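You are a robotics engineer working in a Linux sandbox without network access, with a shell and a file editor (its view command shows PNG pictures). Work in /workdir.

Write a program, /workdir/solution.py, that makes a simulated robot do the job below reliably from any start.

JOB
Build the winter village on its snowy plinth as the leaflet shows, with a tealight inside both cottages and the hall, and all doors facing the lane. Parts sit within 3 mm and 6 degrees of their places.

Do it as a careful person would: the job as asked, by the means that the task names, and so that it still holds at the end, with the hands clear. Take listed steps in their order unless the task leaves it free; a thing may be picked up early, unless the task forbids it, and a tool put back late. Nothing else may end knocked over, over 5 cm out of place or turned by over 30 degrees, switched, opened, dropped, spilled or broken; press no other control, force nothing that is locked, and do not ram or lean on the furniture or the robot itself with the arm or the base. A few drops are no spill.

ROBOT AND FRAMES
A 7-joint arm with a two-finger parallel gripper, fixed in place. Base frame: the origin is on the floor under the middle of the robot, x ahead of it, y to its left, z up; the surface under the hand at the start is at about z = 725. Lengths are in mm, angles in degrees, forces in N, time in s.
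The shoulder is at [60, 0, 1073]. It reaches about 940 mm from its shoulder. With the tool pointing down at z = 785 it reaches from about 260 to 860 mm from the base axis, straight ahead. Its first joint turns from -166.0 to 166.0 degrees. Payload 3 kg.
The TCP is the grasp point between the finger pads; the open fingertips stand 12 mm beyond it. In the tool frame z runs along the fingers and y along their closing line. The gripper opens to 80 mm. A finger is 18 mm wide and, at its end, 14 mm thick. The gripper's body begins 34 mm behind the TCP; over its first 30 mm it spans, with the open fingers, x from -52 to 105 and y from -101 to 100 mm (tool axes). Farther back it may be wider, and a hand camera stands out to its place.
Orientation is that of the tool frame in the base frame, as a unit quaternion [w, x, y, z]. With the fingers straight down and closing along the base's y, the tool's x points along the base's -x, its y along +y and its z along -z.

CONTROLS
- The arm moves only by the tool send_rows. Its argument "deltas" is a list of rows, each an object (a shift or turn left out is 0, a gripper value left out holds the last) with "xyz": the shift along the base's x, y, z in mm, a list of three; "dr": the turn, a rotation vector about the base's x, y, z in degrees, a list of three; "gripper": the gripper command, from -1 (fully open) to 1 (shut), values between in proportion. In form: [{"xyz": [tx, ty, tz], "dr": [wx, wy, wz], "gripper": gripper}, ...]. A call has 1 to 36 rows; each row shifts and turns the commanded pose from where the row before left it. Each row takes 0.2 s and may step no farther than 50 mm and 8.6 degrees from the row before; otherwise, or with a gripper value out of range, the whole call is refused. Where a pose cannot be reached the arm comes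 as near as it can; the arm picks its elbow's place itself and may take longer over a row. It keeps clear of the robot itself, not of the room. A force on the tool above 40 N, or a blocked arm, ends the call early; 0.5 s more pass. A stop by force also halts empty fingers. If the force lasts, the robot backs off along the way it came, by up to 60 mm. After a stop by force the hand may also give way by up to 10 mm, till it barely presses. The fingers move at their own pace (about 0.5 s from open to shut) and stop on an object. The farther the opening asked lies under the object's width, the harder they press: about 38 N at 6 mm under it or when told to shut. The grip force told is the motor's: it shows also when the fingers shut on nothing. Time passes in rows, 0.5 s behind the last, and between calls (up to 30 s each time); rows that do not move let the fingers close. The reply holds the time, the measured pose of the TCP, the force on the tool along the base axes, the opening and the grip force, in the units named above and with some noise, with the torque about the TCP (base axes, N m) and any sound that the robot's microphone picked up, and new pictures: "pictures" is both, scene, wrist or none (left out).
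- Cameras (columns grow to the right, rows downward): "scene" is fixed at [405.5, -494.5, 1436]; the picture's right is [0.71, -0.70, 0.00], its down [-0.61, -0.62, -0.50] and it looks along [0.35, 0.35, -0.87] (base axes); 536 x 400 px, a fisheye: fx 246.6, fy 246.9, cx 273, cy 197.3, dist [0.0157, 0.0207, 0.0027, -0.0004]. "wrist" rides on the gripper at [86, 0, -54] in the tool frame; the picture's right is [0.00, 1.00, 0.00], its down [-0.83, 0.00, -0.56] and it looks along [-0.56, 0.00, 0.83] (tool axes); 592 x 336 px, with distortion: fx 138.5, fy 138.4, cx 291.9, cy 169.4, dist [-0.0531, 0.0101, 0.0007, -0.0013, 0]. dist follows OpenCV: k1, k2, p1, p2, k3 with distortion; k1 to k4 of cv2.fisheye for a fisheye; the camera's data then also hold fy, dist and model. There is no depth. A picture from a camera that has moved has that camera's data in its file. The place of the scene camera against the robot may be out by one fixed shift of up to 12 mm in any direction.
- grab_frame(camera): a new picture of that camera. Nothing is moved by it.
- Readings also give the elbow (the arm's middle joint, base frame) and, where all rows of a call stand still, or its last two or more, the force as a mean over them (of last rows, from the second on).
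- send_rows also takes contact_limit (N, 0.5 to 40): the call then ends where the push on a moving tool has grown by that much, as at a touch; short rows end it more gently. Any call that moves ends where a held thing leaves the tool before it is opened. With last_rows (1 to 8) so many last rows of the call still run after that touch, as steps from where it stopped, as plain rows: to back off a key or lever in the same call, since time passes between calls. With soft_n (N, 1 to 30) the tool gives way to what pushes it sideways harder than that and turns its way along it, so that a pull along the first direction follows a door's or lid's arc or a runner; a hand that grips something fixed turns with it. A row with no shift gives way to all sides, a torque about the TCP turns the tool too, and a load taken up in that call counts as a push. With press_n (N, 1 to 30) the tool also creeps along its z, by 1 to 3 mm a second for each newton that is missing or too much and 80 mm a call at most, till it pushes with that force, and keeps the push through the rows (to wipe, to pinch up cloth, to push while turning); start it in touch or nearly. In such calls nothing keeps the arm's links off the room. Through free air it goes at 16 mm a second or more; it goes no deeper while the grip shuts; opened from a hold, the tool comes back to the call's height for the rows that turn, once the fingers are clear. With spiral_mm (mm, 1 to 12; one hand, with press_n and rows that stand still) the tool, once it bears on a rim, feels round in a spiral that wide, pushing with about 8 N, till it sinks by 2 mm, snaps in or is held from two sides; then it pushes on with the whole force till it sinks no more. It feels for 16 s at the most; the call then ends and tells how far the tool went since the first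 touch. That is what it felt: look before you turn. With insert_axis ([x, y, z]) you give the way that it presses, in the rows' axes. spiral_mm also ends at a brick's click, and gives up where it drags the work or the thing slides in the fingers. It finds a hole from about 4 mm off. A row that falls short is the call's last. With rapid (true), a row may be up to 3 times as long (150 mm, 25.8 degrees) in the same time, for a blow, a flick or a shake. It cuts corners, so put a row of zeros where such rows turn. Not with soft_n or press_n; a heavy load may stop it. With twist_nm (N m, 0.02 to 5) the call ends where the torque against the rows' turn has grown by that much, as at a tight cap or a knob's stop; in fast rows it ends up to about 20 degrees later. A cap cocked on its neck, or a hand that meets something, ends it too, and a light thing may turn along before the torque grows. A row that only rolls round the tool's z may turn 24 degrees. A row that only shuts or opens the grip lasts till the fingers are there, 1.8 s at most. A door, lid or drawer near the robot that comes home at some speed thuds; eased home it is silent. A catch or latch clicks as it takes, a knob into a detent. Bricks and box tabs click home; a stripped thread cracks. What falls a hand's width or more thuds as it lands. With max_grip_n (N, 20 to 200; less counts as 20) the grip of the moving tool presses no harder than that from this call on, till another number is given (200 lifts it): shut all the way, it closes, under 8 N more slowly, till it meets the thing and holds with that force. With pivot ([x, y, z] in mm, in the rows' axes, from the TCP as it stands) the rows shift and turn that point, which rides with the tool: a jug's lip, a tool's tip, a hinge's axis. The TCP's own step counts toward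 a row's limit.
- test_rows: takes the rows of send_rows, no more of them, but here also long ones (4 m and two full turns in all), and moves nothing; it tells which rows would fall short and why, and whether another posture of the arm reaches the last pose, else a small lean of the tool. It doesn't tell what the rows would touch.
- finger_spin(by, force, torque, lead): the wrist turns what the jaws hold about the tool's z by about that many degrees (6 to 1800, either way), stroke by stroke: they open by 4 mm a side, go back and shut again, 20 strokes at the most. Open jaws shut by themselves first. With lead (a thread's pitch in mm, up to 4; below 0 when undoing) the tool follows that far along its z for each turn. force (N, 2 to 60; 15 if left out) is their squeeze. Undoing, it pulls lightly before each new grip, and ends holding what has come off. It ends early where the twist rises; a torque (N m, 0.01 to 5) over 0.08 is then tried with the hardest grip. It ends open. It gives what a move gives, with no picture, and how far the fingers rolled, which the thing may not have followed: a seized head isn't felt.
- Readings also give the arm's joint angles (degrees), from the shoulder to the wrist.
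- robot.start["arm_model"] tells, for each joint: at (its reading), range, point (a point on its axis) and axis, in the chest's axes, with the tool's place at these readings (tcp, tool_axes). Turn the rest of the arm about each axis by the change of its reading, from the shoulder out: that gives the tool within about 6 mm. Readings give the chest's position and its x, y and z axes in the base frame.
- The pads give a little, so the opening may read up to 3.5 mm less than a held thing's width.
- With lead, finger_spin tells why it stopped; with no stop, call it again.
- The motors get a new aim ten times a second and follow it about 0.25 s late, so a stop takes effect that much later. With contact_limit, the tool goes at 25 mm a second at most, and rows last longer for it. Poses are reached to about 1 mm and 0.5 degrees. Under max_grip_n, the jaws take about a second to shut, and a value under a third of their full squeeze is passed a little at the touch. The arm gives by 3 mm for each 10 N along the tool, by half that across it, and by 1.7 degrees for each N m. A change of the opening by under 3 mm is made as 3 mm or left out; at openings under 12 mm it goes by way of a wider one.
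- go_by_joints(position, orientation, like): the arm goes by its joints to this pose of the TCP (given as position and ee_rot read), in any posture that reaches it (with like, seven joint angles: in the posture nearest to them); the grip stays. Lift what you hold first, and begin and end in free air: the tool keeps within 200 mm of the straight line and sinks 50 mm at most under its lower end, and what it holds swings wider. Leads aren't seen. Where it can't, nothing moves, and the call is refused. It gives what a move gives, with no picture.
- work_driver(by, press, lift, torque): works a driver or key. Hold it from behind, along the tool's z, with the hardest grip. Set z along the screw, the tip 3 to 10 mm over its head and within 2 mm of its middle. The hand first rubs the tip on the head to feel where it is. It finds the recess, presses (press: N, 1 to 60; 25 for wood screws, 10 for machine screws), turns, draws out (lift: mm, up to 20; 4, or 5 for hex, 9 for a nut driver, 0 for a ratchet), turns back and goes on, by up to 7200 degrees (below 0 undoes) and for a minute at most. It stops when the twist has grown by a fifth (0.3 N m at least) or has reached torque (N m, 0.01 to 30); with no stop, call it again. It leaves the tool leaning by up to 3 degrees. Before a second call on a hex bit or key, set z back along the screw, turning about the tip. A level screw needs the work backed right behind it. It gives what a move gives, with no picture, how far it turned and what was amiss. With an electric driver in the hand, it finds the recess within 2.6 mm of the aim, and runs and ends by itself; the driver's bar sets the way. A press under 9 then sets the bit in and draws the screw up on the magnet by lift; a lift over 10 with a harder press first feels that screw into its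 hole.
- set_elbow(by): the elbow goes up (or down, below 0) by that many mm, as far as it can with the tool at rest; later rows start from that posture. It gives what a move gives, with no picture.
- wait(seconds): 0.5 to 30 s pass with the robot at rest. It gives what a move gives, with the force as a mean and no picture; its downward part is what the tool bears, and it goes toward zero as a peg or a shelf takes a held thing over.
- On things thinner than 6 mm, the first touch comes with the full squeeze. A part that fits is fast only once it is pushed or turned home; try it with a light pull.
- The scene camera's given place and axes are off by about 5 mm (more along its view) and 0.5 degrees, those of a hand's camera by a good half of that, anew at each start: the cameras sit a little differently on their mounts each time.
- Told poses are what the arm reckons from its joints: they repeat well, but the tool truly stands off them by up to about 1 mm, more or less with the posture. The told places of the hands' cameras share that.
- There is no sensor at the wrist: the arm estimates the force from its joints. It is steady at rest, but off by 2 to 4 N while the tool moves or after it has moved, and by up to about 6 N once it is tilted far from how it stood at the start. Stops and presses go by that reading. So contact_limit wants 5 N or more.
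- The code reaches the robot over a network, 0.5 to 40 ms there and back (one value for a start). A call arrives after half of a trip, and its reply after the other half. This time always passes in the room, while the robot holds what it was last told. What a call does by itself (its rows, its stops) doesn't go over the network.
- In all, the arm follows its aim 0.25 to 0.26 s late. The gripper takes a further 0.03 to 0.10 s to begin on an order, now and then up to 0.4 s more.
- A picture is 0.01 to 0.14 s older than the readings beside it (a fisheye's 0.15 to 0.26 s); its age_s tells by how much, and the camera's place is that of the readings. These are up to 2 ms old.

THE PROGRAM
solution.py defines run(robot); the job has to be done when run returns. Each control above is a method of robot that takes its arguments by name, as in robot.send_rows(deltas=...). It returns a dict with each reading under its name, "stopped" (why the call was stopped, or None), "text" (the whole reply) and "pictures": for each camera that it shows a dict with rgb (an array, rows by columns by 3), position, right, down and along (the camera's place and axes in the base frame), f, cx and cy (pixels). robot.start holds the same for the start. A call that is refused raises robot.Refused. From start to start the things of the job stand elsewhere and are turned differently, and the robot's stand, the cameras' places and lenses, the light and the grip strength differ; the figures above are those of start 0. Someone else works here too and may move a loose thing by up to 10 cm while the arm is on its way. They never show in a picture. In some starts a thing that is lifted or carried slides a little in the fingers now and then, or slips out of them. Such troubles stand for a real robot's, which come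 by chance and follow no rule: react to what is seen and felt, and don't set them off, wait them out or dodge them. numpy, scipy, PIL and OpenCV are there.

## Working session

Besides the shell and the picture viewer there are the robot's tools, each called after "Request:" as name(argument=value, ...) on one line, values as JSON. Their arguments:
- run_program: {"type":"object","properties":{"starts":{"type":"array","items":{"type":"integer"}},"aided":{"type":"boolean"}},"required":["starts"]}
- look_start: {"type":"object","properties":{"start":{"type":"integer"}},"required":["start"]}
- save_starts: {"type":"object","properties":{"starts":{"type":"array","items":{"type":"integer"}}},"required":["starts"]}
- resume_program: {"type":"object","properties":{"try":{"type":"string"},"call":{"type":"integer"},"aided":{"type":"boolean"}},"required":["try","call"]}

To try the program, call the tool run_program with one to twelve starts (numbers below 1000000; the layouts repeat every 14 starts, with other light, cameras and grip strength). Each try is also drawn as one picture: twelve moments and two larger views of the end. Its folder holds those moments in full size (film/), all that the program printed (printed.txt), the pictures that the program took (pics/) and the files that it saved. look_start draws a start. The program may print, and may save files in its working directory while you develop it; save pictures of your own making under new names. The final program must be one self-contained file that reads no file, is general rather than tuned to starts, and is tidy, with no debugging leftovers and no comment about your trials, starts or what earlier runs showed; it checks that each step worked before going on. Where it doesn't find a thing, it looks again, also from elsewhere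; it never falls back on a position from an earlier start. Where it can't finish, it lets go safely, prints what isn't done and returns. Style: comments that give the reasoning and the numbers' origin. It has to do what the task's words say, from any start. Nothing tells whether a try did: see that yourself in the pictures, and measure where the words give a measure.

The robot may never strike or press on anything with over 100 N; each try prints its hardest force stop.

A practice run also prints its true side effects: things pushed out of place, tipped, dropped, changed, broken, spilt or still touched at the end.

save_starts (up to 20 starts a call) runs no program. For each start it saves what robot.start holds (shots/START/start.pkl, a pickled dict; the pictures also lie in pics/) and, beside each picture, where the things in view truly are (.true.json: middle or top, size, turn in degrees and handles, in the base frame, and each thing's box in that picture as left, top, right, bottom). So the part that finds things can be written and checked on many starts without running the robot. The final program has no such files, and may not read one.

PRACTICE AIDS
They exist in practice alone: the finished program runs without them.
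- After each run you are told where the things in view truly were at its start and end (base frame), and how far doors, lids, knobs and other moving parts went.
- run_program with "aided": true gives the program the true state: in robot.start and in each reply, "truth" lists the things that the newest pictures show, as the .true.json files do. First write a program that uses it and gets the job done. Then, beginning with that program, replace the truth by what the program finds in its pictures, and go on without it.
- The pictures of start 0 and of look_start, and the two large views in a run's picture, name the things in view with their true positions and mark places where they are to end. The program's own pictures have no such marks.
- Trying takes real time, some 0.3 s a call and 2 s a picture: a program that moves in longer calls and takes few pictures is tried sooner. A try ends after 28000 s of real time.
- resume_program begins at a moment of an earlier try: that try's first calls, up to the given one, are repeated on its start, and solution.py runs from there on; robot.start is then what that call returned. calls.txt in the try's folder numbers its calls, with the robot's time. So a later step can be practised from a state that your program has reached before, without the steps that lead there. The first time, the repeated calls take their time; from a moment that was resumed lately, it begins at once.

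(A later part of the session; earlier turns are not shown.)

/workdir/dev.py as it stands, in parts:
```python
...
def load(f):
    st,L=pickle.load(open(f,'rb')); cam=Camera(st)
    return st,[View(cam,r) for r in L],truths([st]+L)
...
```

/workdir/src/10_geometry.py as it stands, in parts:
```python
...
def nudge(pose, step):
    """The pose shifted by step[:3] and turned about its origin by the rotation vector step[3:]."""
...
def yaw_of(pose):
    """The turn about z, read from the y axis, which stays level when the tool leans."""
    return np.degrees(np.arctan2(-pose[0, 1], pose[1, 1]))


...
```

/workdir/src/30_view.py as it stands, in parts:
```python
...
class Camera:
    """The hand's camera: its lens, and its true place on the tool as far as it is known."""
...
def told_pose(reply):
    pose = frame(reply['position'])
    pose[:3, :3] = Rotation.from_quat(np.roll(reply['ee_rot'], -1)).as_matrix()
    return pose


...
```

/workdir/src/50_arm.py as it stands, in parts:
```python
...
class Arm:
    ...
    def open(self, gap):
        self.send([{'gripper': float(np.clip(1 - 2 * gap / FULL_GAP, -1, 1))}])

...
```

```bash
cd /workdir; for d in runs/018_*; do echo "== $d"; grep -vE "^ (pick|placed)" $d/debug.txt | cut -c1-260; done
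```

```text
== runs/018_start28
survey 18 level 724.66 mount [-1.55, -1.1, -0.75, -0.37, -0.41, -0.25] plinth err [-0.6  0.1] z -0.3 yaw -0.0 tilt 0
   [ 58 send_rows t 125.8 stopped in row 7: the force on the tool changed by as much as was asked; the commanded pose now lies on the row's line, as far along as the tool got ["stopped in row 7: the force on the tool changed by as much as was asked; the comman
   SLID tealight call 76 err [ 0.2 -0.4] z 0.0 yaw 0.0 tilt 1 gap 36.2 tool yaw 164 [483.0, 374.0, 768.0] [750.0, 787.0]
   [ 77 send_rows t 154.6 stopped in row 7: the force on the tool changed by as much as was asked; the commanded pose now lies on the row's line, as far along as the tool got ["stopped in row 7: the force on the tool changed by as much as was asked; the comman
   SEEK ['short roof'] [865.2 290.6 754.2] 16 now [864.2 289.7 754.2] call 85
   [ 101 send_rows t 198.2 stopped in row 7: the force on the tool changed by as much as was asked; the commanded pose now lies on the row's line, as far along as the tool got ["stopped in row 7: the force on the tool changed by as much as was asked; the comma
   SLID red cottage call 118 err [ 0.5 -0.2] z 0.1 yaw 0.1 tilt 1 gap 57.6 tool yaw 44 [337.0, 510.0, 813.0] [781.0, 844.0]
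   SLID hall call 138 err [-0.6 -0. ] z -0.2 yaw 0.7 tilt 1 gap 57.6 tool yaw -46 [484.0, 374.0, 813.0] [781.0, 844.0]
   SLID blue cottage call 164 err [-0.1  0. ] z 0.0 yaw -0.0 tilt 1 gap 57.6 tool yaw 44 [569.0, 270.0, 782.0] [750.0, 813.0]
   [ 165 send_rows t 327.6 stopped in row 5: the force on the tool changed by as much as was asked; the commanded pose now lies on the row's line, as far along as the tool got ["stopped in row 5: the force on the tool changed by as much as was asked; the comma
   [ 178 send_rows t 348.3 stopped in row 6: the held thing left the tool; the commanded pose is now the measured one ['heard: thud', 'stopped in row 6: the held thing left the tool; the commanded pose is now the measured one'] [599.5, 20.0, 883.2] [0.8, 0.2, 
SETBACK red cottage's roof stopped in row 6: the held thing left the tool; the commanded pose is now the measured one call 178 t 348.3 [599.5, 20.0, 883.2] 0.0
  held at [600.1  20.5 863.1]
  landed {'name': 'short snowy roof', 'centre': [602.0, 17.0, 754.0], 'size': [64.0, 82.0, 59.0], 'yaw': 131.0, 'tilt': 0, 'foot_top_z': [725.0, 784.0]}
   [ 206 send_rows t 398.4 stopped in row 5: the force on the tool changed by as much as was asked; the commanded pose now lies on the row's line, as far along as the tool got ["stopped in row 5: the force on the tool changed by as much as was asked; the comma
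   [ 228 send_rows t 433.2 stopped in row 5: the force on the tool changed by as much as was asked; the commanded pose now lies on the row's line, as far along as the tool got ["stopped in row 5: the force on the tool changed by as much as was asked; the comma
   SLID tower call 275 err [-0.2 -0.2] z -0.6 yaw -0.2 tilt 1 gap 41.9 tool yaw 134 [416.0, 443.0, 794.0] [750.0, 838.0]
   [ 300 send_rows t 572.9 stopped in row 5: the force on the tool changed by as much as was asked; the commanded pose now lies on the row's line, as far along as the tool got ["stopped in row 5: the force on the tool changed by as much as was asked; the comma
   SLID spire call 317 err [-0.1 -0.4] z -0.0 yaw 0.4 tilt 2 gap 40.3 tool yaw 133 [416.0, 444.0, 901.0] [870.0, 933.0]
   SLID spire call 319 err [-0.5  0.8] z 0.4 yaw 0.5 tilt 2 gap 40.3 tool yaw 133 [417.0, 442.0, 894.0] [862.0, 925.0]
   [ 321 send_rows t 609.9 stopped in row 5: the force on the tool changed by as much as was asked; the commanded pose now lies on the row's line, as far along as the tool got ["stopped in row 5: the force on the tool changed by as much as was asked; the comma
SETBACK fence the hand has no room or reach to take it call 324 t 612.8 [407.5, 451.7, 953.1] 53.1
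   [ 335 send_rows t 640.0 stopped in row 1: the force on the tool passed its limit at 40 N (the readings are from after the stop); the commanded pose is now the measured one ['stops so far: 1, the hardest at 40 N', 'stopped in row 1: the force on the tool pas
   [ 336 send_rows t 640.9 None ['stops so far: 1, the hardest at 40 N'] [730.5, 340.2, 792.4] [0.2, -0.2, -0.3] 14.4 ]
   [ 337 send_rows t 645.8 None ['stops so far: 1, the hardest at 40 N'] [295.9, 404.6, 951.1] [0.9, 0.4, 0.5] 14.1 ]
   [ 338 go_by_joints t 647.2 None ['stops so far: 1, the hardest at 40 N'] [297.0, 405.2, 950.4] [-1.3, -1.1, -0.3] 14.1 ]
   [ 339 send_rows t 649.4 None ['stops so far: 1, the hardest at 40 N'] [296.8, 404.8, 825.8] [-1.0, -0.4, -0.4] 14.1 ]
   [ 340 send_rows t 650.9 None ['stops so far: 1, the hardest at 40 N'] [296.6, 404.6, 825.7] [-1.6, -1.3, -0.4] 14.1 ]
   [ 341 send_rows t 652.1 None ['stops so far: 1, the hardest at 40 N'] [297.6, 405.1, 818.1] [0.4, 0.4, 1.2] 14.1 ]
   [ 342 send_rows t 653.1 None ['stops so far: 1, the hardest at 40 N'] [297.6, 405.0, 818.2] [0.4, 0.3, 1.2] 14.1 ]
   [ 343 send_rows t 654.2 None ['stops so far: 1, the hardest at 40 N'] [296.5, 404.8, 818.2] [0.3, 0.2, 0.2] 14.1 ]
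   [ 344 send_rows t 656.0 None ['stops so far: 1, the hardest at 40 N'] [296.8, 404.9, 807.7] [-1.0, -0.9, 4.0] 14.1 ]
   [ 345 send_rows t 657.1 None ['stops so far: 1, the hardest at 40 N'] [296.7, 405.1, 806.5] [-0.4, 0.2, 1.4] 29.1 ]
   [ 346 send_rows t 658.1 None ['stops so far: 1, the hardest at 40 N'] [296.4, 405.1, 847.9] [-1.3, 0.4, -0.3] 29.1 ]
   [ 347 send_rows t 659.1 None ['stops so far: 1, the hardest at 40 N'] [296.6, 405.0, 847.6] [-0.7, 0.4, -0.7] 29.1 ]
   [ 348 send_rows t 670.3 None ['stops so far: 1, the hardest at 40 N'] [188.7, 524.5, 850.5] [-0.4, -0.9, -1.4] 29.1 ]
   [ 349 go_by_joints t 671.7 None ['stops so far: 1, the hardest at 40 N'] [188.1, 525.0, 850.7] [-0.3, -0.8, -0.1] 29.1 ]
   [ 350 send_rows t 674.9 None ['stops so far: 1, the hardest at 40 N'] [259.9, 819.7, 835.4] [-0.2, -1.6, 0.2] 29.1 ]
   [ 351 send_rows t 675.8 None ['stops so far: 1, the hardest at 40 N'] [260.0, 819.5, 835.0] [-0.2, -1.5, -0.2] 29.1 ]
   [ 352 send_rows t 676.8 None ['stops so far: 1, the hardest at 40 N'] [260.0, 819.5, 835.0] [-0.1, -1.6, -0.1] 29.1 ]
   [ 353 send_rows t 678.1 None ['stops so far: 1, the hardest at 40 N'] [259.4, 819.5, 827.3] [-0.1, 0.4, -0.5] 29.1 ]
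   [ 354 send_rows t 680.5 None ['stops so far: 1, the hardest at 40 N'] [259.7, 819.8, 793.3] [0.3, 0.0, -0.3] 29.1 ]
   [ 355 send_rows t 681.4 None ['stops so far: 1, the hardest at 40 N'] [259.7, 819.6, 793.1] [0.3, 0.0, -0.2] 29.1 ]
   [ 356 send_rows t 682.7 None ['stops so far: 1, the hardest at 40 N'] [259.7, 819.5, 793.0] [0.0, -0.5, 0.2] 15.4 ]
   [ 357 send_rows t 683.6 None ['stops so far: 1, the hardest at 40 N'] [259.8, 819.5, 793.0] [-0.1, -0.5, 0.2] 15.4 ]
   [ 358 send_rows t 689.5 None ['stops so far: 1, the hardest at 40 N'] [426.5, 261.1, 911.2] [-0.3, 0.6, -1.9] 15.4 ]
   [ 359 send_rows t 692.0 None ['stops so far: 1, the hardest at 40 N'] [426.3, 261.9, 824.9] [0.9, 1.3, 0.2] 15.4 ]
   [ 360 send_rows t 693.0 None ['stops so far: 1, the hardest at 40 N'] [426.1, 261.8, 824.9] [1.2, 0.8, -0.8] 15.4 ]
   [ 361 send_rows t 694.1 None ['stops so far: 1, the hardest at 40 N'] [426.3, 260.9, 818.4] [-1.5, -1.0, -0.3] 15.4 ]
   [ 362 send_rows t 695.1 None ['stops so far: 1, the hardest at 40 N'] [426.2, 260.8, 818.5] [-1.6, -1.0, -0.4] 15.4 ]
   [ 363 send_rows t 697.1 stopped in row 5: the force on the tool changed by as much as was asked; the commanded pose now lies on the row's line, as far along as the tool got ['stops so far: 1, the hardest at 40 N', "stopped in row 5: the force on the tool ch
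   [ 364 send_rows t 698.2 None ['stops so far: 1, the hardest at 40 N'] [427.1, 261.3, 808.0] [-0.2, -1.4, -0.1] 29.4 ]
   [ 365 send_rows t 699.1 None ['stops so far: 1, the hardest at 40 N'] [426.4, 261.3, 850.2] [-1.7, -1.8, -1.8] 29.4 ]
   [ 366 send_rows t 700.1 None ['stops so far: 1, the hardest at 40 N'] [426.4, 261.4, 850.0] [-1.8, -2.1, -1.2] 29.4 ]
   [ 367 send_rows t 705.7 None ['stops so far: 1, the hardest at 40 N'] [598.8, -47.4, 851.2] [-0.8, 1.5, 0.1] 29.4 ]
   [ 368 go_by_joints t 707.8 None ['stops so far: 1, the hardest at 40 N'] [598.6, -46.8, 850.6] [-1.3, -0.9, -0.1] 29.4 ]
   [ 369 send_rows t 709.9 None ['stops so far: 1, the hardest at 40 N'] [700.8, -56.3, 832.5] [-1.7, -1.3, 0.2] 29.4 ]
   [ 370 send_rows t 711.3 None ['stops so far: 1, the hardest at 40 N'] [700.6, -56.2, 832.3] [-2.0, -0.8, 0.7] 32.3 ]
   [ 371 send_rows t 712.2 None ['stops so far: 1, the hardest at 40 N'] [700.6, -56.2, 832.3] [-2.0, -0.7, 0.6] 32.3 ]
   [ 372 send_rows t 713.5 None ['stops so far: 1, the hardest at 40 N'] [701.5, -54.6, 827.7] [0.8, 0.1, 0.3] 32.3 ]
   [ 373 send_rows t 716.0 None ['stops so far: 1, the hardest at 40 N'] [700.8, -55.0, 787.3] [0.4, 0.7, -0.1] 32.3 ]
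   [ 374 send_rows t 717.0 None ['stops so far: 1, the hardest at 40 N'] [700.8, -55.0, 787.5] [0.4, 0.7, 0.1] 32.3 ]
   [ 375 send_rows t 718.2 None ['stops so far: 1, the hardest at 40 N'] [700.8, -55.0, 787.0] [-0.1, 0.5, 0.3] 19.8 ]
   [ 376 send_rows t 719.1 None ['stops so far: 1, the hardest at 40 N'] [700.8, -55.0, 787.0] [-0.1, 0.5, 0.3] 19.8 ]
   [ 377 send_rows t 725.2 None ['stops so far: 1, the hardest at 40 N'] [246.8, 456.7, 930.4] [-0.3, 0.8, 0.5] 19.5 ]
   [ 378 go_by_joints t 727.7 None ['stops so far: 1, the hardest at 40 N'] [247.0, 456.8, 930.6] [0.9, -0.3, -0.7] 19.5 ]
   [ 379 send_rows t 729.6 None ['stops so far: 1, the hardest at 40 N'] [247.1, 457.0, 819.0] [-2.1, 0.5, -1.9] 19.5 ]
   [ 380 send_rows t 730.5 None ['stops so far: 1, the hardest at 40 N'] [247.0, 456.8, 818.8] [-1.7, 0.6, -2.0] 19.5 ]
   SLID fir call 380 err [ 0.  -0.2] z 4.3 yaw 0.0 tilt 0 gap 19.5 tool yaw -16 [247.0, 457.0, 791.0] [753.0, 829.0]
   [ 381 send_rows t 731.6 None ['stops so far: 1, the hardest at 40 N'] [247.0, 456.7, 814.8] [-0.5, 0.1, -0.2] 19.5 ]
   [ 382 send_rows t 732.5 None ['stops so far: 1, the hardest at 40 N'] [246.9, 456.6, 814.8] [-0.1, 0.1, -0.1] 19.5 ]
   [ 383 send_rows t 733.6 None ['stops so far: 1, the hardest at 40 N'] [247.9, 455.9, 814.9] [-0.6, 0.2, -0.1] 19.5 ]
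   [ 384 send_rows t 734.5 None ['stops so far: 1, the hardest at 40 N'] [247.0, 455.7, 814.8] [0.1, 0.6, 1.0] 19.5 ]
   [ 385 send_rows t 736.5 stopped in row 5: the force on the tool changed by as much as was asked; the commanded pose now lies on the row's line, as far along as the tool got ['stops so far: 1, the hardest at 40 N', "stopped in row 5: the force on the tool ch
   [ 386 send_rows t 737.6 None ['stops so far: 1, the hardest at 40 N'] [248.0, 456.4, 805.3] [0.1, -0.1, 0.9] 32.6 ]
   [ 387 send_rows t 738.5 None ['stops so far: 1, the hardest at 40 N'] [247.3, 456.6, 847.4] [0.5, 1.4, -0.4] 32.6 ]
   [ 388 send_rows t 739.4 None ['stops so far: 1, the hardest at 40 N'] [247.4, 456.7, 847.2] [0.4, 1.8, -0.5] 32.6 ]
   [ 389 send_rows t 745.7 None ['stops so far: 1, the hardest at 40 N'] [478.2, 36.6, 851.3] [-0.6, 0.2, 0.0] 32.6 ]
   [ 390 go_by_joints t 747.2 None ['stops so far: 1, the hardest at 40 N'] [478.8, 37.5, 850.2] [0.0, 0.5, -0.6] 32.6 ]
   [ 391 send_rows t 750.9 None ['stops so far: 1, the hardest at 40 N'] [873.4, 72.1, 835.0] [-0.4, -0.1, 1.2] 32.6 ]
   [ 392 send_rows t 751.8 None ['stops so far: 1, the hardest at 40 N'] [873.5, 72.1, 834.5] [-0.2, 0.2, 1.6] 32.6 ]
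   [ 393 send_rows t 752.7 None ['stops so far: 1, the hardest at 40 N'] [873.5, 72.1, 834.5] [-0.1, 0.2, 1.6] 32.6 ]
   [ 394 send_rows t 754.0 None ['stops so far: 1, the hardest at 40 N'] [873.8, 72.9, 828.5] [-1.1, -1.2, -0.2] 32.6 ]
   [ 395 send_rows t 756.6 None ['stops so far: 1, the hardest at 40 N'] [872.7, 73.6, 785.9] [-1.2, 0.5, 0.9] 32.6 ]
   [ 396 send_rows t 757.5 None ['stops so far: 1, the hardest at 40 N'] [872.7, 73.6, 785.9] [-1.1, 0.6, 1.0] 32.6 ]
   [ 397 send_rows t 758.5 None ['stops so far: 1, the hardest at 40 N'] [872.9, 72.9, 787.5] [-1.3, -1.2, -0.2] 32.6 ]
   [ 398 send_rows t 759.6 None ['stops so far: 1, the hardest at 40 N'] [872.8, 72.8, 787.3] [-1.4, -1.2, -0.1] 19.8 ]
   [ 399 send_rows t 760.5 None ['stops so far: 1, the hardest at 40 N'] [872.8, 72.8, 787.3] [-1.3, -1.2, -0.2] 19.8 ]
   [ 400 send_rows t 765.4 None ['stops so far: 1, the hardest at 40 N'] [483.7, 271.5, 910.7] [1.1, 0.4, -1.1] 19.8 ]
   [ 401 send_rows t 768.2 None ['stops so far: 1, the hardest at 40 N'] [484.1, 271.5, 819.3] [-0.1, 0.0, -0.5] 19.8 ]
   [ 402 send_rows t 769.1 None ['stops so far: 1, the hardest at 40 N'] [484.1, 271.4, 819.1] [0.2, 0.6, -1.1] 19.8 ]
   [ 403 send_rows t 770.3 None ['stops so far: 1, the hardest at 40 N'] [483.8, 271.1, 811.3] [-1.7, -0.8, -1.5] 19.8 ]
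   [ 404 send_rows t 771.2 None ['stops so far: 1, the hardest at 40 N'] [483.7, 271.0, 811.2] [-1.5, -0.8, -1.4] 19.8 ]
   [ 405 send_rows t 773.2 stopped in row 5: the force on the tool changed by as much as was asked; the commanded pose now lies on the row's line, as far along as the tool got ['stops so far: 1, the hardest at 40 N', "stopped in row 5: the force on the tool ch
   [ 406 send_rows t 774.3 None ['stops so far: 1, the hardest at 40 N'] [484.8, 272.1, 802.5] [-0.3, 0.4, -1.9] 31.7 ]
   [ 407 send_rows t 775.4 None ['stops so far: 1, the hardest at 40 N'] [484.1, 271.9, 849.9] [-1.5, -1.5, -0.2] 31.7 ]
   [ 408 send_rows t 776.4 None ['stops so far: 1, the hardest at 40 N'] [484.3, 271.9, 849.7] [-1.6, -1.4, -0.1] 31.7 ]
   [ 409 send_rows t 780.2 None ['stops so far: 1, the hardest at 40 N'] [576.8, 154.8, 880.3] [0.2, 2.1, 0.1] 31.7 ]
   [ 410 send_rows t 782.1 None ['stops so far: 1, the hardest at 40 N'] [640.9, 174.5, 832.7] [-0.8, 0.2, -0.6] 31.7 ]
   [ 411 send_rows t 783.0 None ['stops so far: 1, the hardest at 40 N'] [640.8, 174.3, 832.9] [-0.9, 0.2, -0.6] 31.7 ]
   [ 412 send_rows t 783.9 None ['stops so far: 1, the hardest at 40 N'] [640.8, 174.3, 832.8] [-0.9, 0.2, -0.5] 31.7 ]
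   [ 413 send_rows t 785.1 None ['stops so far: 1, the hardest at 40 N'] [641.1, 174.9, 827.5] [-1.2, 1.3, 1.5] 31.7 ]
   [ 414 send_rows t 787.7 None ['stops so far: 1, the hardest at 40 N'] [640.5, 174.5, 786.9] [-0.5, 0.1, -0.1] 31.7 ]
   [ 415 send_rows t 788.6 None ['stops so far: 1, the hardest at 40 N'] [640.5, 174.3, 786.9] [-0.5, 0.1, 0.1] 31.7 ]
   [ 416 send_rows t 789.9 None ['stops so far: 1, the hardest at 40 N'] [640.5, 174.4, 786.9] [-0.5, 0.0, 0.0] 19.5 ]
   [ 417 send_rows t 790.8 None ['stops so far: 1, the hardest at 40 N'] [640.5, 174.4, 786.9] [-0.6, 0.1, 0.1] 19.5 ]
   [ 418 send_rows t 793.6 None ['stops so far: 1, the hardest at 40 N'] [507.0, 185.9, 891.2] [0.6, 0.1, 0.0] 19.5 ]
   [ 419 go_by_joints t 795.1 None ['stops so far: 1, the hardest at 40 N'] [507.3, 186.7, 890.5] [-1.5, 0.1, -0.3] 19.5 ]
   [ 420 send_rows t 797.0 None ['stops so far: 1, the hardest at 40 N'] [507.6, 186.7, 818.4] [0.1, 0.2, -0.1] 19.5 ]
   [ 421 send_rows t 797.9 None ['stops so far: 1, the hardest at 40 N'] [507.5, 186.6, 818.6] [0.1, 0.0, 0.0] 19.5 ]
   [ 422 send_rows t 799.0 None ['stops so far: 1, the hardest at 40 N'] [506.9, 187.1, 810.7] [1.1, 1.2, 0.8] 19.5 ]
< truncated lines 114-652 >
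...2, 824.3] [-2.2, 0.1, -1.3] 15.4 ]
   SLID lamp call 343 err [ 1.9 -0.1] z -1.1 yaw 0.0 tilt 1 gap 15.4 tool yaw -17 [392.0, 106.0, 795.0] [758.0, 833.0]
   [ 344 send_rows t 635.2 None ['stops so far: 1, the hardest at 40 N'] [396.2, 104.8, 824.7] [-2.0, 0.2, -1.8] 15.4 ]
   [ 345 send_rows t 636.1 None ['stops so far: 1, the hardest at 40 N'] [395.2, 105.3, 823.6] [-0.8, -0.2, -0.9] 15.4 ]
   [ 346 send_rows t 637.2 None ['stops so far: 1, the hardest at 40 N'] [396.2, 106.3, 816.8] [-1.2, -0.3, 0.0] 15.4 ]
   [ 347 send_rows t 638.1 None ['stops so far: 1, the hardest at 40 N'] [396.1, 106.3, 816.8] [-1.1, -0.5, -0.1] 15.4 ]
   [ 348 send_rows t 639.1 None ['stops so far: 1, the hardest at 40 N'] [395.3, 105.0, 816.6] [-1.2, -0.3, -0.5] 15.4 ]
   [ 349 send_rows t 640.0 None ['stops so far: 1, the hardest at 40 N'] [396.3, 105.6, 816.9] [-1.2, -0.2, -0.8] 15.4 ]
   [ 350 send_rows t 641.9 stopped in row 5: the force on the tool changed by as much as was asked; the commanded pose now lies on the row's line, as far along as the tool got ['stops so far: 1, the hardest at 40 N', "stopped in row 5: the force on the tool ch
   [ 351 send_rows t 643.5 None ['stops so far: 1, the hardest at 40 N'] [396.0, 106.2, 807.0] [-0.5, -0.8, -0.2] 29.3 ]
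   [ 352 send_rows t 644.4 None ['stops so far: 1, the hardest at 40 N'] [395.3, 105.1, 848.3] [-1.0, 0.1, 0.3] 29.3 ]
   [ 353 send_rows t 645.5 None ['stops so far: 1, the hardest at 40 N'] [395.5, 105.3, 848.3] [-1.1, 0.1, 0.3] 29.3 ]
   [ 354 send_rows t 651.0 None ['stops so far: 1, the hardest at 40 N'] [311.6, 336.3, 850.3] [-1.1, -0.4, -1.1] 29.3 ]
   [ 355 go_by_joints t 652.5 None ['stops so far: 1, the hardest at 40 N'] [311.3, 336.5, 851.4] [-0.4, 0.1, -1.8] 29.3 ]
   [ 356 send_rows t 654.8 None ['stops so far: 1, the hardest at 40 N'] [398.4, 452.8, 832.3] [0.2, -1.0, -0.6] 29.3 ]
   [ 357 send_rows t 655.7 None ['stops so far: 1, the hardest at 40 N'] [398.4, 452.9, 832.4] [0.2, -1.0, -0.7] 29.3 ]
   [ 358 send_rows t 656.6 None ['stops so far: 1, the hardest at 40 N'] [398.4, 452.9, 832.4] [0.2, -1.1, -0.7] 29.3 ]
   [ 359 send_rows t 657.9 None ['stops so far: 1, the hardest at 40 N'] [399.1, 453.7, 828.6] [-0.8, 0.0, 0.7] 29.3 ]
   [ 360 send_rows t 660.2 None ['stops so far: 1, the hardest at 40 N'] [397.7, 453.0, 791.4] [-2.0, 0.6, -0.5] 29.3 ]
   [ 361 send_rows t 661.1 None ['stops so far: 1, the hardest at 40 N'] [397.6, 452.9, 791.7] [-2.1, 0.6, -0.6] 29.3 ]
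   [ 362 send_rows t 662.2 None ['stops so far: 1, the hardest at 40 N'] [398.0, 453.7, 791.4] [-2.4, 0.5, -1.1] 29.3 ]
   [ 363 send_rows t 663.2 None ['stops so far: 1, the hardest at 40 N'] [398.7, 453.3, 792.9] [-1.5, -0.2, -1.3] 29.3 ]
   [ 364 send_rows t 664.1 None ['stops so far: 1, the hardest at 40 N'] [398.9, 453.5, 792.8] [-0.5, -1.2, -1.2] 29.3 ]
   [ 365 send_rows t 665.2 None ['stops so far: 1, the hardest at 40 N'] [398.0, 453.8, 792.8] [-0.5, -1.4, -1.7] 15.2 ]
   [ 366 send_rows t 666.1 None ['stops so far: 1, the hardest at 40 N'] [398.1, 453.8, 792.8] [-0.6, -1.3, -1.7] 15.2 ]
   [ 367 send_rows t 672.3 None ['stops so far: 1, the hardest at 40 N'] [388.1, -88.8, 910.9] [-2.5, 0.1, -1.3] 15.2 ]
   [ 368 go_by_joints t 674.0 None ['stops so far: 1, the hardest at 40 N'] [388.3, -88.5, 911.3] [-1.0, 0.7, -1.7] 15.2 ]
   [ 369 send_rows t 676.0 None ['stops so far: 1, the hardest at 40 N'] [382.2, -86.2, 824.4] [-0.7, 0.0, -0.5] 15.2 ]
   [ 370 send_rows t 677.3 None ['stops so far: 1, the hardest at 40 N'] [381.2, -85.9, 823.7] [0.2, -0.1, -0.3] 15.2 ]
   [ 371 send_rows t 678.4 None ['stops so far: 1, the hardest at 40 N'] [382.0, -87.9, 823.9] [-1.1, 0.3, -0.5] 15.2 ]
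   [ 372 send_rows t 679.4 None ['stops so far: 1, the hardest at 40 N'] [381.4, -87.8, 816.6] [-0.6, 0.2, -0.9] 15.2 ]
   [ 373 send_rows t 680.3 None ['stops so far: 1, the hardest at 40 N'] [381.4, -87.7, 816.7] [-0.4, 0.0, -1.2] 15.2 ]
   [ 374 send_rows t 681.3 None ['stops so far: 1, the hardest at 40 N'] [381.9, -86.9, 816.9] [-1.3, 0.3, -0.8] 15.2 ]
   [ 375 send_rows t 683.2 stopped in row 5: the force on the tool changed by as much as was asked; the commanded pose now lies on the row's line, as far along as the tool got ['stops so far: 1, the hardest at 40 N', "stopped in row 5: the force on the tool ch
   [ 376 send_rows t 684.3 None ['stops so far: 1, the hardest at 40 N'] [381.8, -87.1, 807.4] [-1.3, -0.3, 0.2] 29.2 ]
   [ 377 send_rows t 685.2 None ['stops so far: 1, the hardest at 40 N'] [381.7, -87.7, 848.1] [-0.4, 0.2, -1.5] 29.2 ]
   [ 378 send_rows t 686.1 None ['stops so far: 1, the hardest at 40 N'] [381.7, -87.8, 847.9] [-0.4, 0.3, -1.4] 29.2 ]
   [ 379 send_rows t 692.0 None ['stops so far: 1, the hardest at 40 N'] [366.8, -437.4, 890.8] [-2.5, -0.6, -1.2] 29.2 ]
   [ 380 go_by_joints t 693.5 None ['stops so far: 1, the hardest at 40 N'] [367.2, -437.8, 890.9] [-1.2, 0.0, -2.1] 29.2 ]
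   [ 381 send_rows t 695.5 None ['stops so far: 1, the hardest at 40 N'] [366.1, -438.2, 833.0] [-1.9, -0.2, -2.0] 29.2 ]
   [ 382 send_rows t 697.1 None ['stops so far: 1, the hardest at 40 N'] [365.5, -439.3, 833.2] [-1.5, -0.3, -1.5] 32.2 ]
   [ 383 send_rows t 698.0 None ['stops so far: 1, the hardest at 40 N'] [365.5, -439.2, 833.1] [-1.6, -0.3, -1.5] 32.2 ]
   [ 384 send_rows t 699.3 None ['stops so far: 1, the hardest at 40 N'] [367.3, -437.3, 827.6] [-1.9, 0.5, -1.4] 32.2 ]
   [ 385 send_rows t 701.8 None ['stops so far: 1, the hardest at 40 N'] [367.8, -438.3, 786.9] [-1.7, 0.3, 0.0] 32.2 ]
   [ 386 send_rows t 702.7 None ['stops so far: 1, the hardest at 40 N'] [367.8, -438.2, 787.0] [-1.7, 0.2, 0.0] 32.2 ]
   [ 387 send_rows t 703.7 None ['stops so far: 1, the hardest at 40 N'] [366.9, -437.4, 788.1] [-0.8, -0.2, -1.7] 32.2 ]
   [ 388 send_rows t 704.8 None ['stops so far: 1, the hardest at 40 N'] [366.8, -437.9, 788.2] [-1.8, -0.2, -1.2] 19.7 ]
   [ 389 send_rows t 705.7 None ['stops so far: 1, the hardest at 40 N'] [366.8, -437.9, 788.2] [-1.7, -0.2, -1.2] 19.7 ]
   [ 390 send_rows t 712.2 None ['stops so far: 1, the hardest at 40 N'] [430.6, 196.8, 1000.3] [-1.2, 0.1, -1.6] 19.7 ]
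   [ 391 go_by_joints t 714.9 None ['stops so far: 1, the hardest at 40 N'] [431.3, 195.9, 1000.9] [-1.5, -0.4, -1.6] 19.7 ]
   [ 392 send_rows t 717.3 None ['stops so far: 1, the hardest at 40 N'] [396.9, 178.9, 819.9] [-1.1, 0.4, -0.3] 19.7 ]
   [ 393 send_rows t 718.2 None ['stops so far: 1, the hardest at 40 N'] [396.7, 178.8, 819.7] [-0.4, 0.3, -0.4] 19.7 ]
   SLID fir call 393 err [ 1.  -0.7] z 0.3 yaw 0.0 tilt 1 gap 19.7 tool yaw -62 [396.0, 179.0, 794.0] [757.0, 832.0]
   [ 394 send_rows t 719.1 None ['stops so far: 1, the hardest at 40 N'] [397.8, 176.9, 819.7] [-1.5, -0.5, -2.0] 19.7 ]
   [ 395 send_rows t 720.1 None ['stops so far: 1, the hardest at 40 N'] [397.9, 176.4, 812.8] [-1.2, 0.0, -1.1] 19.7 ]
   [ 396 send_rows t 721.0 None ['stops so far: 1, the hardest at 40 N'] [397.9, 176.5, 812.9] [-1.1, 0.1, -1.0] 19.7 ]
   SLID fir call 396 err [ 0.2 -0.3] z 0.2 yaw 0.0 tilt 1 gap 19.7 tool yaw -62 [397.0, 177.0, 788.0] [750.0, 825.0]
   [ 397 send_rows t 723.2 stopped in row 5: the force on the tool changed by as much as was asked; the commanded pose now lies on the row's line, as far along as the tool got ['stops so far: 1, the hardest at 40 N', "stopped in row 5: the force on the tool ch
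   [ 398 send_rows t 724.3 None ['stops so far: 1, the hardest at 40 N'] [397.5, 176.8, 802.7] [-2.1, 0.4, -1.4] 31.7 ]
   [ 399 send_rows t 725.4 None ['stops so far: 1, the hardest at 40 N'] [397.4, 176.8, 847.7] [-0.9, 0.5, -2.3] 31.7 ]
   [ 400 send_rows t 726.3 None ['stops so far: 1, the hardest at 40 N'] [397.6, 176.9, 847.6] [-0.9, 0.6, -2.1] 31.7 ]
   [ 401 send_rows t 732.5 None ['stops so far: 1, the hardest at 40 N'] [324.7, -212.9, 900.9] [-1.2, -0.6, -0.5] 31.7 ]
   [ 402 go_by_joints t 734.9 None ['stops so far: 1, the hardest at 40 N'] [324.5, -213.1, 900.5] [-1.1, 0.0, -0.5] 31.7 ]
   [ 403 send_rows t 737.2 None ['stops so far: 1, the hardest at 40 N'] [302.5, -194.3, 834.6] [-0.3, -0.6, -0.2] 31.7 ]
   [ 404 send_rows t 738.0 None ['stops so far: 1, the hardest at 40 N'] [302.6, -194.3, 834.6] [-0.1, -0.6, -0.3] 31.7 ]
   [ 405 send_rows t 738.9 None ['stops so far: 1, the hardest at 40 N'] [302.6, -194.3, 834.6] [-0.1, -0.6, -0.4] 31.7 ]
   [ 406 send_rows t 740.2 None ['stops so far: 1, the hardest at 40 N'] [303.8, -193.2, 828.0] [-1.5, -0.7, -1.0] 31.7 ]
   [ 407 send_rows t 742.7 None ['stops so far: 1, the hardest at 40 N'] [304.3, -193.5, 787.2] [-1.8, -0.4, -1.3] 31.7 ]
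   [ 408 send_rows t 743.5 None ['stops so far: 1, the hardest at 40 N'] [304.2, -193.3, 787.1] [-1.9, -0.3, -1.3] 31.7 ]
   [ 409 send_rows t 744.7 None ['stops so far: 1, the hardest at 40 N'] [304.2, -193.3, 787.2] [-1.9, -0.5, -1.3] 19.7 ]
   [ 410 send_rows t 745.6 None ['stops so far: 1, the hardest at 40 N'] [304.2, -193.3, 787.2] [-1.9, -0.5, -1.2] 19.7 ]
   [ 411 send_rows t 749.9 None ['stops so far: 1, the hardest at 40 N'] [458.7, -132.1, 930.6] [-1.8, -0.1, -0.7] 19.7 ]
   [ 412 go_by_joints t 752.0 None ['stops so far: 1, the hardest at 40 N'] [458.4, -132.5, 930.7] [-1.1, -0.5, -2.1] 19.7 ]
   [ 413 send_rows t 754.1 None ['stops so far: 1, the hardest at 40 N'] [428.8, -121.4, 818.8] [-2.4, 0.0, -1.8] 19.7 ]
   [ 414 send_rows t 755.0 None ['stops so far: 1, the hardest at 40 N'] [428.7, -121.3, 818.9] [-2.2, 0.2, -1.5] 19.7 ]
   SLID fir call 414 err [ 0.8 -0.1] z 1.2 yaw 0.0 tilt 1 gap 19.7 tool yaw -17 [427.0, -121.0, 794.0] [756.0, 832.0]
   [ 415 send_rows t 756.0 None ['stops so far: 1, the hardest at 40 N'] [430.0, -123.2, 818.7] [-2.1, -0.2, -1.4] 19.7 ]
   [ 416 send_rows t 756.9 None ['stops so far: 1, the hardest at 40 N'] [429.5, -124.0, 812.9] [-1.0, -0.9, -0.9] 19.7 ]
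   [ 417 send_rows t 757.9 None ['stops so far: 1, the hardest at 40 N'] [429.5, -124.0, 813.0] [-1.0, -0.8, -0.9] 19.7 ]
   SLID fir call 417 err [-0.2 -0.7] z -0.9 yaw 0.0 tilt 1 gap 19.7 tool yaw -17 [428.0, -123.0, 788.0] [751.0, 826.0]
   [ 418 send_rows t 759.9 stopped in row 5: the force on the tool changed by as much as was asked; the commanded pose now lies on the row's line, as far along as the tool got ['stops so far: 1, the hardest at 40 N', "stopped in row 5: the force on the tool ch
   [ 419 send_rows t 761.0 None ['stops so far: 1, the hardest at 40 N'] [429.4, -123.1, 802.4] [-2.2, 0.1, -0.4] 31.7 ]
   [ 420 send_rows t 762.1 None ['stops so far: 1, the hardest at 40 N'] [429.4, -122.9, 850.1] [-1.2, -0.7, -2.5] 31.7 ]
   [ 421 send_rows t 763.0 None ['stops so far: 1, the hardest at 40 N'] [429.5, -122.9, 849.7] [-1.3, -0.6, -2.6] 31.7 ]
   [ 422 send_rows t 768.2 None ['stops so far: 1, the hardest at 40 N'] [565.2, -189.3, 890.3] [-1.8, 0.3, -0.7] 31.7 ]
   [ 423 send_rows t 770.9 None ['stops so far: 1, the hardest at 40 N'] [766.4, -265.6, 835.6] [-0.9, 0.3, -1.0] 31.7 ]
   [ 424 send_rows t 771.8 None ['stops so far: 1, the hardest at 40 N'] [766.2, -265.5, 835.2] [-0.9, 0.4, -1.2] 31.7 ]
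   [ 425 send_rows t 772.7 None ['stops so far: 1, the hardest at 40 N'] [766.2, -265.5, 835.2] [-0.9, 0.4, -1.1] 31.7 ]
   [ 426 send_rows t 773.9 None ['stops so far: 1, the hardest at 40 N'] [764.1, -261.8, 827.6] [-0.9, -1.9, -1.6] 31.7 ]
   [ 427 send_rows t 776.4 None ['stops so far: 1, the hardest at 40 N'] [763.9, -262.4, 786.4] [0.1, -1.1, -1.4] 31.7 ]
   [ 428 send_rows t 777.3 None ['stops so far: 1, the hardest at 40 N'] [763.8, -262.5, 786.5] [-0.1, -1.1, -1.0] 31.7 ]
   [ 429 send_rows t 778.5 None ['stops so far: 1, the hardest at 40 N'] [763.9, -262.5, 786.7] [0.2, -1.4, -0.7] 19.4 ]
   [ 430 send_rows t 779.4 None ['stops so far: 1, the hardest at 40 N'] [763.9, -262.5, 786.6] [0.1, -1.4, -0.7] 19.4 ]
   [ 431 send_rows t 783.7 None ['stops so far: 1, the hardest at 40 N'] [417.9, -219.2, 941.3] [-2.0, -0.3, -1.6] 19.4 ]
   [ 432 send_rows t 786.0 None ['stops so far: 1, the hardest at 40 N'] [383.9, -197.3, 818.1] [-0.9, -1.2, -2.1] 19.7 ]
   [ 433 send_rows t 786.9 None ['stops so far: 1, the hardest at 40 N'] [383.9, -197.0, 818.4] [-0.9, -0.7, -1.8] 19.7 ]
   [ 434 send_rows t 788.0 None ['stops so far: 1, the hardest at 40 N'] [382.4, -197.8, 811.2] [-1.8, -1.3, -0.4] 19.7 ]
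   [ 435 send_rows t 788.9 None ['stops so far: 1, the hardest at 40 N'] [382.5, -197.7, 811.4] [-1.7, -1.3, -0.5] 19.7 ]
   SLID fir call 435 err [1.6 0.5] z 2.1 yaw 0.0 tilt 0 gap 19.7 tool yaw 58 [381.0, -198.0, 786.0] [748.0, 823.0]
   [ 436 send_rows t 790.0 None ['stops so far: 1, the hardest at 40 N'] [384.3, -196.2, 811.0] [-2.0, -1.3, -1.5] 19.7 ]
   [ 437 send_rows t 791.4 None ['stops so far: 1, the hardest at 40 N'] [384.3, -196.3, 811.1] [-2.0, -1.4, -1.4] 19.7 ]
   [ 438 send_rows t 792.9 stopped in row 4: the force on the tool changed by as much as was asked; the commanded pose now lies on the row's line, as far along as the tool got ['stops so far: 1, the hardest at 40 N', "stopped in row 4: the force on the tool ch
   [ 439 send_rows t 810.4 None ['the tool went since the first touch: [0.0, 1.7, -2.9]', 'stops so far: 1, the hardest at 40 N'] [384.3, -195.6, 799.8] [-3.2, -2.9, 8.4] 19.9 ]
   [ 440 send_rows t 811.8 None ['stops so far: 1, the hardest at 40 N'] [384.1, -195.8, 799.7] [-2.1, -0.3, -0.4] 31.9 ]
   [ 441 send_rows t 812.9 None ['stops so far: 1, the hardest at 40 N'] [383.9, -193.6, 847.2] [-0.9, -0.3, -1.3] 31.9 ]
   [ 442 send_rows t 813.9 None ['stops so far: 1, the hardest at 40 N'] [384.0, -193.8, 847.3] [-1.1, -0.4, -1.2] 31.9 ]
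== runs/018_start39
survey 18 level 724.96 mount [4.68, -0.52, 1.4, 0.02, -0.02, 0.0] plinth err [ 0.5 -0. ] z -0.0 yaw -0.2 tilt 0
   [ 77 send_rows t 151.1 stopped in row 7: the force on the tool changed by as much as was asked; the commanded pose now lies on the row's line, as far along as the tool got ["stopped in row 7: the force on the tool changed by as much as was asked; the comman
SETBACK blue cottage's tealight the hand has no room or reach to take it call 80 t 153.7 [380.5, 278.2, 844.8] 50.6
   [ 98 send_rows t 183.3 stopped in row 5: the force on the tool changed by as much as was asked; the commanded pose now lies on the row's line, as far along as the tool got ["stopped in row 5: the force on the tool changed by as much as was asked; the comman
   SLID hall call 116 err [0.3 0.6] z -0.3 yaw -0.3 tilt 1 gap 57.6 tool yaw 132 [380.0, 277.0, 812.0] [781.0, 844.0]
== runs/018_start40
survey 18 level 724.92 mount [-1.17, 1.55, -2.85, -0.01, -0.07, -0.28] plinth err [ 0.1 -0.2] z -0.1 yaw -0.5 tilt 0
   [ 80 send_rows t 162.2 stopped in row 7: the force on the tool changed by as much as was asked; the commanded pose now lies on the row's line, as far along as the tool got ["stopped in row 7: the force on the tool changed by as much as was asked; the comman
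SETBACK blue cottage's tealight the hand has no room or reach to take it call 83 t 164.7 [517.2, 77.0, 844.3] 50.0
```

```bash
cd /workdir; cat > ev.py <<'E'
import sys,glob,re
for d in sorted(glob.glob(f'runs/{sys.argv[1]}*')):
    try: L=open(d+'/debug.txt').read().split('\n')
    except Exception: print(d,'no debug'); continue
    print('==',d[5:],len(L),'| last:',L[-2][:70] if len(L)>1 else '')
    for l in L:
        if 'SLID' in l:
            z=float(re.search(r' z (\S+)',l).group(1)); t=int(re.search(r'tilt (\d+)',l).group(1))
            if abs(z)>1.7 or t>2: print(l[:l.index('tool yaw')])
        elif l.startswith('SETBACK'): print(l.replace('; the commanded pose is now the measured one','')[:150])
        elif 'landed' in l or 'SEEK' in l or 'Error' in l or 'held at' in l: print(l.replace("'",'')[:150])
        elif 'passed its limit' in l or 'blocked' in l: print(l[:90])
        elif 'since the first touch' in l: print(l[:100])
        elif l.startswith('survey') and not l.startswith('survey 18'): print(l[:20])
E
python ev.py 018 | head -90; ls runs/018_start33 runs/018_start39; free -m
```

```text
== 018_start28 156 | last:  placed right fir call 429 t 807.8 off [-0.1  1.2 -0. ] err [-0.9  1.2
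   SEEK [short roof] [865.2 290.6 754.2] 16 now [864.2 289.7 754.2] call 85
SETBACK red cottage's roof stopped in row 6: the held thing left the tool call 178 t 348.3 [599.5, 20.0, 883.2] 0.0
  held at [600.1  20.5 863.1]
  landed {name: short snowy roof, centre: [602.0, 17.0, 754.0], size: [64.0, 82.0, 59.0], yaw: 131.0, tilt: 0, foot_top_z: [725.0, 784.0]}
SETBACK fence the hand has no room or reach to take it call 324 t 612.8 [407.5, 451.7, 953.1] 53.1
   [ 335 send_rows t 640.0 stopped in row 1: the force on the tool passed its limit at 40 
   SLID fir call 380 err [ 0.  -0.2] z 4.3 yaw 0.0 tilt 0 gap 19.5 
== 018_start29 53 | last:  placed right fir call 405 t 719.4 off [ 0.   1.2 -0. ] err [-0.4  0.7
SETBACK spire the fingers stop at 0 mm, not at 41 call 270 t 492.7 [408.6, 761.4, 748.7] 0.0
SETBACK spire a pose is out of reach call 280 t 515.1 [396.2, 734.1, 853.2] 52.6
SETBACK spire a pose is out of reach call 283 t 518.6 [395.8, 732.6, 918.9] 60.8
== 018_start30 58 | last:  placed right fir call 374 t 673.2 off [ 0.4 -0.8 -0. ] err [-0.5 -0.1
SETBACK hall's tealight the hand has no room or reach to take it call 62 t 126.3 [372.0, -260.8, 844.5] 50.2
SETBACK blue cottage's tealight the hand has no room or reach to take it call 64 t 128.9 [371.9, -260.9, 874.7] 58.2
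SETBACK blue cottage stopped in row 5: the held thing left the tool call 122 t 232.5 [582.6, 151.4, 893.2] 0.0
  held at [582.6 151.3 872.6]
  landed {name: blue cottage, centre: [600.0, 117.0, 756.0], size: [58.0, 76.0, 62.0], yaw: -21.0, tilt: 0, foot_top_z: [725.0, 787.0]}
SETBACK blue cottage its door is not to be seen call 140 t 264.2 [568.3, 35.1, 836.5] 10.0
SETBACK blue cottage its door is not to be seen call 148 t 274.6 [568.5, 35.0, 836.3] 18.0
== 018_start31 80 | last:  placed right fir call 392 t 766.7 off [-0.1  1.2  0. ] err [-0.7  0.8
SETBACK red cottage's tealight stopped in row 6: the held thing left the tool call 55 t 123.0 [344.0, -325.3, 782.5] 0.0
  held at [ 344.1 -325.1  774.6]
  landed {name: battery tealight, centre: [344.0, -325.0, 753.0], size: [38.0, 38.0, 36.0], yaw: -156.0, tilt: 0, foot_top_z: [735.0, 771.0]}
SETBACK hall's tealight the hand has no room or reach to take it call 66 t 142.9 [343.9, -325.4, 894.8] 9.9
SETBACK blue cottage's tealight the hand has no room or reach to take it call 68 t 145.2 [343.9, -325.3, 894.8] 18.1
SETBACK red cottage a pose is out of reach call 74 t 155.3 [553.5, -638.8, 852.4] 26.0
SETBACK red cottage a pose is out of reach call 78 t 158.8 [553.6, -638.8, 853.0] 34.0
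SETBACK red cottage a pose is out of reach call 82 t 162.3 [553.7, -639.0, 853.0] 42.0
SETBACK spire stopped in row 17: the held thing left the tool call 222 t 429.6 [551.0, 104.2, 912.3] 0.0
  held at [542.2  93.2 912.3]
  landed {name: teal spire, centre: [541.0, 149.0, 757.0], size: [41.0, 41.0, 62.0], yaw: -32.0, tilt: 39, foot_top_z: [720.0, 794.0]}
SETBACK fence stopped in row 23: the held thing left the tool call 245 t 478.1 [451.2, -199.4, 862.5] 10.6
  held at [ 456.7 -199.7  857.3]
  landed None
   SEEK [red cottage] [ 643.5 -632.5  755.5] 5 now [ 642.6 -631.4  755.5] call 343
   SEEK [red cottage] [ 642.6 -631.4  755.5] 5 now [ 642.4 -630.9  755.5] call 346
   SEEK [red cottage] [ 642.4 -630.9  755.5] 5 now [ 642.3 -630.9  755.5] call 349
   SEEK [red cottage] [ 642.3 -630.9  755.5] 5 now [ 645.  -631.7  755.5] call 352
   SEEK [red cottage] [ 645.  -631.7  755.5] 5 now [ 643.2 -630.8  755.5] call 355
SETBACK right fir it does not stay in one place call 355 t 690.4 [719.3, -541.6, 834.4] 32.5
   SEEK [red cottage] [ 643.2 -630.8  755.5] 5 now [ 642.3 -630.7  755.5] call 360
SETBACK right fir a pose is out of reach call 367 t 719.3 [607.4, -592.5, 841.5] 32.5
== 018_start32 56 | last:  placed right fir call 393 t 698.2 off [ 0.3  1.  -0. ] err [0.5 1.2] 
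SETBACK blue cottage's tealight the hand has no room or reach to take it call 81 t 156.1 [561.1, -133.9, 844.8] 49.6
== 018_start33 11 | last:    [ 98 send_rows t 185.4 stopped in row 7: the force on the tool chan
== 018_start34 10 | last:  placed red cottage call 107 t 195.8 off [-0.1 -0.4 -0. ] err [-0.1  0
SETBACK blue cottage's tealight the hand has no room or reach to take it call 84 t 158.4 [521.9, 314.1, 845.9] 50.0
== 018_start35 64 | last:  placed right fir call 418 t 763.0 off [-0.1  0.6 -0. ] err [0.2 1.1] 
   SLID fir call 369 err [ 1.2 -0.1] z 3.3 yaw 0.0 tilt 2 gap 19.5 
   SLID fir call 389 err [-2.  -1.1] z 5.0 yaw 0.0 tilt 3 gap 19.2 
   SLID fir call 392 err [ 0.2 -0.1] z 0.0 yaw 0.0 tilt 3 gap 19.2 
== 018_start36 133 | last:  placed right fir call 399 t 729.5 off [-0.4  0.4 -0. ] err [-0.4 -0.6
SETBACK fence the hand has no room or reach to take it call 289 t 536.5 [425.1, 337.5, 953.4] 52.9
   [ 321 send_rows t 594.7 stopped in row 1: the force on the tool passed its limit at 40 
== 018_start37 417 | last:  placed right fir call 442 t 813.9 off [ 0.8  0.1 -0. ] err [2. 1.] z 
   SLID tealight call 54 err [ 1.2 -0.1] z 2.2 yaw 0.0 tilt 0 gap 36.2 
   [ 59 send_rows t 130.9 stopped in row 3: it sank and bears again, or is held from two sides; the 
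   [ 79 send_rows t 159.5 stopped in row 1: the force on the tool passed its limit at 40 N
SETBACK blue cottage's tealight the fingers stop at 0 mm, not at 38 call 89 t 174.2 [648.4, 201.3, 750.9] 0.0
   SEEK [tealight] [648.4 202.  742.9] 16 now [582.2 238.2 742.9] call 94
   SLID fir call 435 err [1.6 0.5] z 2.1 yaw 0.0 tilt 0 gap 19.7 
   [ 439 send_rows t 810.4 None ['the tool went since the first touch: [0.0, 1.7, -2.9]', 'stops so 
== 018_start39 13 | last:    SLID hall call 116 err [0.3 0.6] z -0.3 yaw -0.3 tilt 1 gap 57.6 to
SETBACK blue cottage's tealight the hand has no room or reach to take it call 80 t 153.7 [380.5, 278.2, 844.8] 50.6
== 018_start40 8 | last: SETBACK blue cottage's tealight the hand has no room or reach to take 
SETBACK blue cottage's tealight the hand has no room or reach to take it call 83 t 164.7 [517.2, 77.0, 844.3] 50.0
runs/018_start33:
debug.txt
pics
printed.txt
solution.py

runs/018_start39:
debug.txt
pics
printed.txt
solution.py
               total        used        free      shared  buff/cache   available
Mem:            3984         374        3258          13         578        3610
Swap:              0           0           0
```

```bash
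cd /workdir; cat >> dev.py <<'E'
def log(run):
    import re,ast
    d=glob.glob(f'/workdir/runs/{run}')[0]; st,L=pickle.load(open(d+'/log.pkl','rb')); cam=Camera(st)
    m=re.search(r'mount (\[.*?\])',open(d+'/debug.txt').read())
    if m: cam.mount=nudge(cam.told_mount,np.array(ast.literal_eval(m.group(1))))
    return st,[None]+L,cam
def show(L,a,b,name=None,near=None):
    for i in range(a,b+1):
        n,k,r=L[i]; T=[t for t in r.get('truth',[]) if name and name in t['name'] and (near is None or np.linalg.norm(np.array(t['centre'][:2])-near)<130)] if r['pictures'] else []
        print(i,n[:4],'PIC' if r['pictures'] else '',k.get('contact_limit',''),r['t'],r['position'],round(yaw_of(told_pose(r))),r['wrist_force'],r['finger_gap'],(r['stopped'] or '')[:30],[(t['centre'],t['yaw'],t['tilt']) for t in T])
E
python - <<'E'
exec(open('dev.py').read())
st,L,cam=log('018_start29'); show(L,263,272,'spire')
st,L,cam=log('018_start37'); show(L,75,80,'tealight',[631,111]);show(L,84,91,'tealight',[648,202])
st,L,cam=log('018_start28'); show(L,333,336)
st,L,cam=log('018_start36'); show(L,319,322)
E
```

```text
263 go_b   479.6 [285.1, 490.7, 900.8] -116 [0.3, 0.8, -0.2] 49.7  []
264 send   482.6 [409.7, 761.4, 836.0] -116 [-0.5, -0.3, 0.2] 49.7  []
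265 send   484.1 [409.7, 761.4, 836.0] -116 [-0.5, -0.2, 0.5] 52.6  []
266 send PIC  485.0 [409.7, 761.4, 836.0] -116 [-0.5, -0.2, 0.5] 52.6  [([414.0, 773.0, 756.0], -116.0, 0)]
267 send   486.3 [409.0, 762.2, 817.6] -117 [0.4, 0.8, -0.9] 52.6  []
268 send  6.0 490.0 [408.6, 761.3, 748.4] -117 [-0.3, -0.2, 0.1] 52.6  []
269 send PIC  491.5 [408.6, 761.4, 748.8] -117 [-0.3, -0.3, 0.0] 52.6  [([430.0, 694.0, 756.0], -121.0, 0)]
270 send   492.7 [408.6, 761.4, 748.7] -117 [-0.2, -0.3, 0.2] 0.0  []
271 send   493.8 [408.6, 761.3, 748.7] -117 [-0.2, -0.7, 0.2] 7.9  []
272 send   495.2 [408.5, 761.7, 875.1] -117 [-0.2, 0.2, 0.7] 7.9  []
75 send PIC  155.2 [501.1, -50.4, 782.0] 118 [-1.5, 0.3, -0.1] 36.7  [([648.0, 202.0, 743.0], 21.0, 0)]
76 send  6.0 156.1 [499.9, -51.1, 775.4] 118 [-1.2, 0.6, -0.5] 36.7  []
77 send PIC  156.8 [499.8, -51.0, 775.4] 118 [-1.2, 0.3, -0.1] 36.7  [([648.0, 202.0, 743.0], 21.0, 0)]
78 send  6.0 158.8 [500.1, -50.8, 760.2] 118 [-2.4, 1.1, 2.1] 36.7  []
79 send   159.5 [498.0, -52.2, 760.3] 118 [-1.5, -1.2, -0.8] 45.7 stopped in row 1: the force on []
80 send   160.4 [498.1, -52.3, 845.0] 118 [-2.1, -0.6, -0.6] 45.7  []
84 send   168.2 [648.9, 202.2, 845.4] 15 [-1.2, 0.5, -0.4] 49.7  []
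85 send PIC  168.9 [648.9, 202.2, 845.4] 15 [-1.2, 0.4, -0.3] 49.7  [([648.0, 202.0, 743.0], 21.0, 0)]
86 send   170.1 [648.4, 202.6, 787.2] 15 [-0.5, -0.7, -0.6] 49.7  []
87 send  6.0 172.3 [648.5, 201.3, 750.7] 15 [-1.6, -1.1, 0.2] 49.7  []
88 send PIC  173.0 [648.4, 201.3, 750.8] 15 [-1.6, -1.1, 0.0] 49.7  [([582.0, 238.0, 743.0], 23.0, 0)]
89 send   174.2 [648.4, 201.3, 750.9] 15 [-1.5, -1.0, 0.1] 0.0  []
90 send   175.1 [648.4, 201.3, 750.9] 15 [-1.5, -1.0, 0.0] 8.0  []
91 send   176.2 [648.1, 201.2, 874.4] 15 [-0.5, -0.8, -2.2] 8.0  []
333 send  6.0 637.9 [730.0, 340.0, 791.6] 75 [-0.7, -1.2, -1.1] 29.1  []
334 send PIC  638.8 [730.0, 339.9, 791.7] 75 [-0.4, -1.2, -1.3] 29.1  []
335 send   640.0 [730.6, 340.1, 792.5] 75 [0.2, -0.3, -0.3] 14.4 stopped in row 1: the force on []
336 send PIC  640.9 [730.5, 340.2, 792.4] 75 [0.2, -0.2, -0.3] 14.4  []
319 send PIC  592.6 [89.0, 714.3, 791.8] 135 [-0.7, 0.7, 1.0] 28.9  []
320 send   593.6 [87.7, 715.5, 791.9] 135 [-0.6, 0.6, 0.2] 28.9  []
321 send   594.7 [87.8, 715.3, 792.6] 135 [-0.5, 0.2, 3.6] 13.9 stopped in row 1: the force on []
322 send PIC  595.6 [87.8, 715.3, 792.6] 135 [-0.5, 0.6, 3.7] 13.9  []
```

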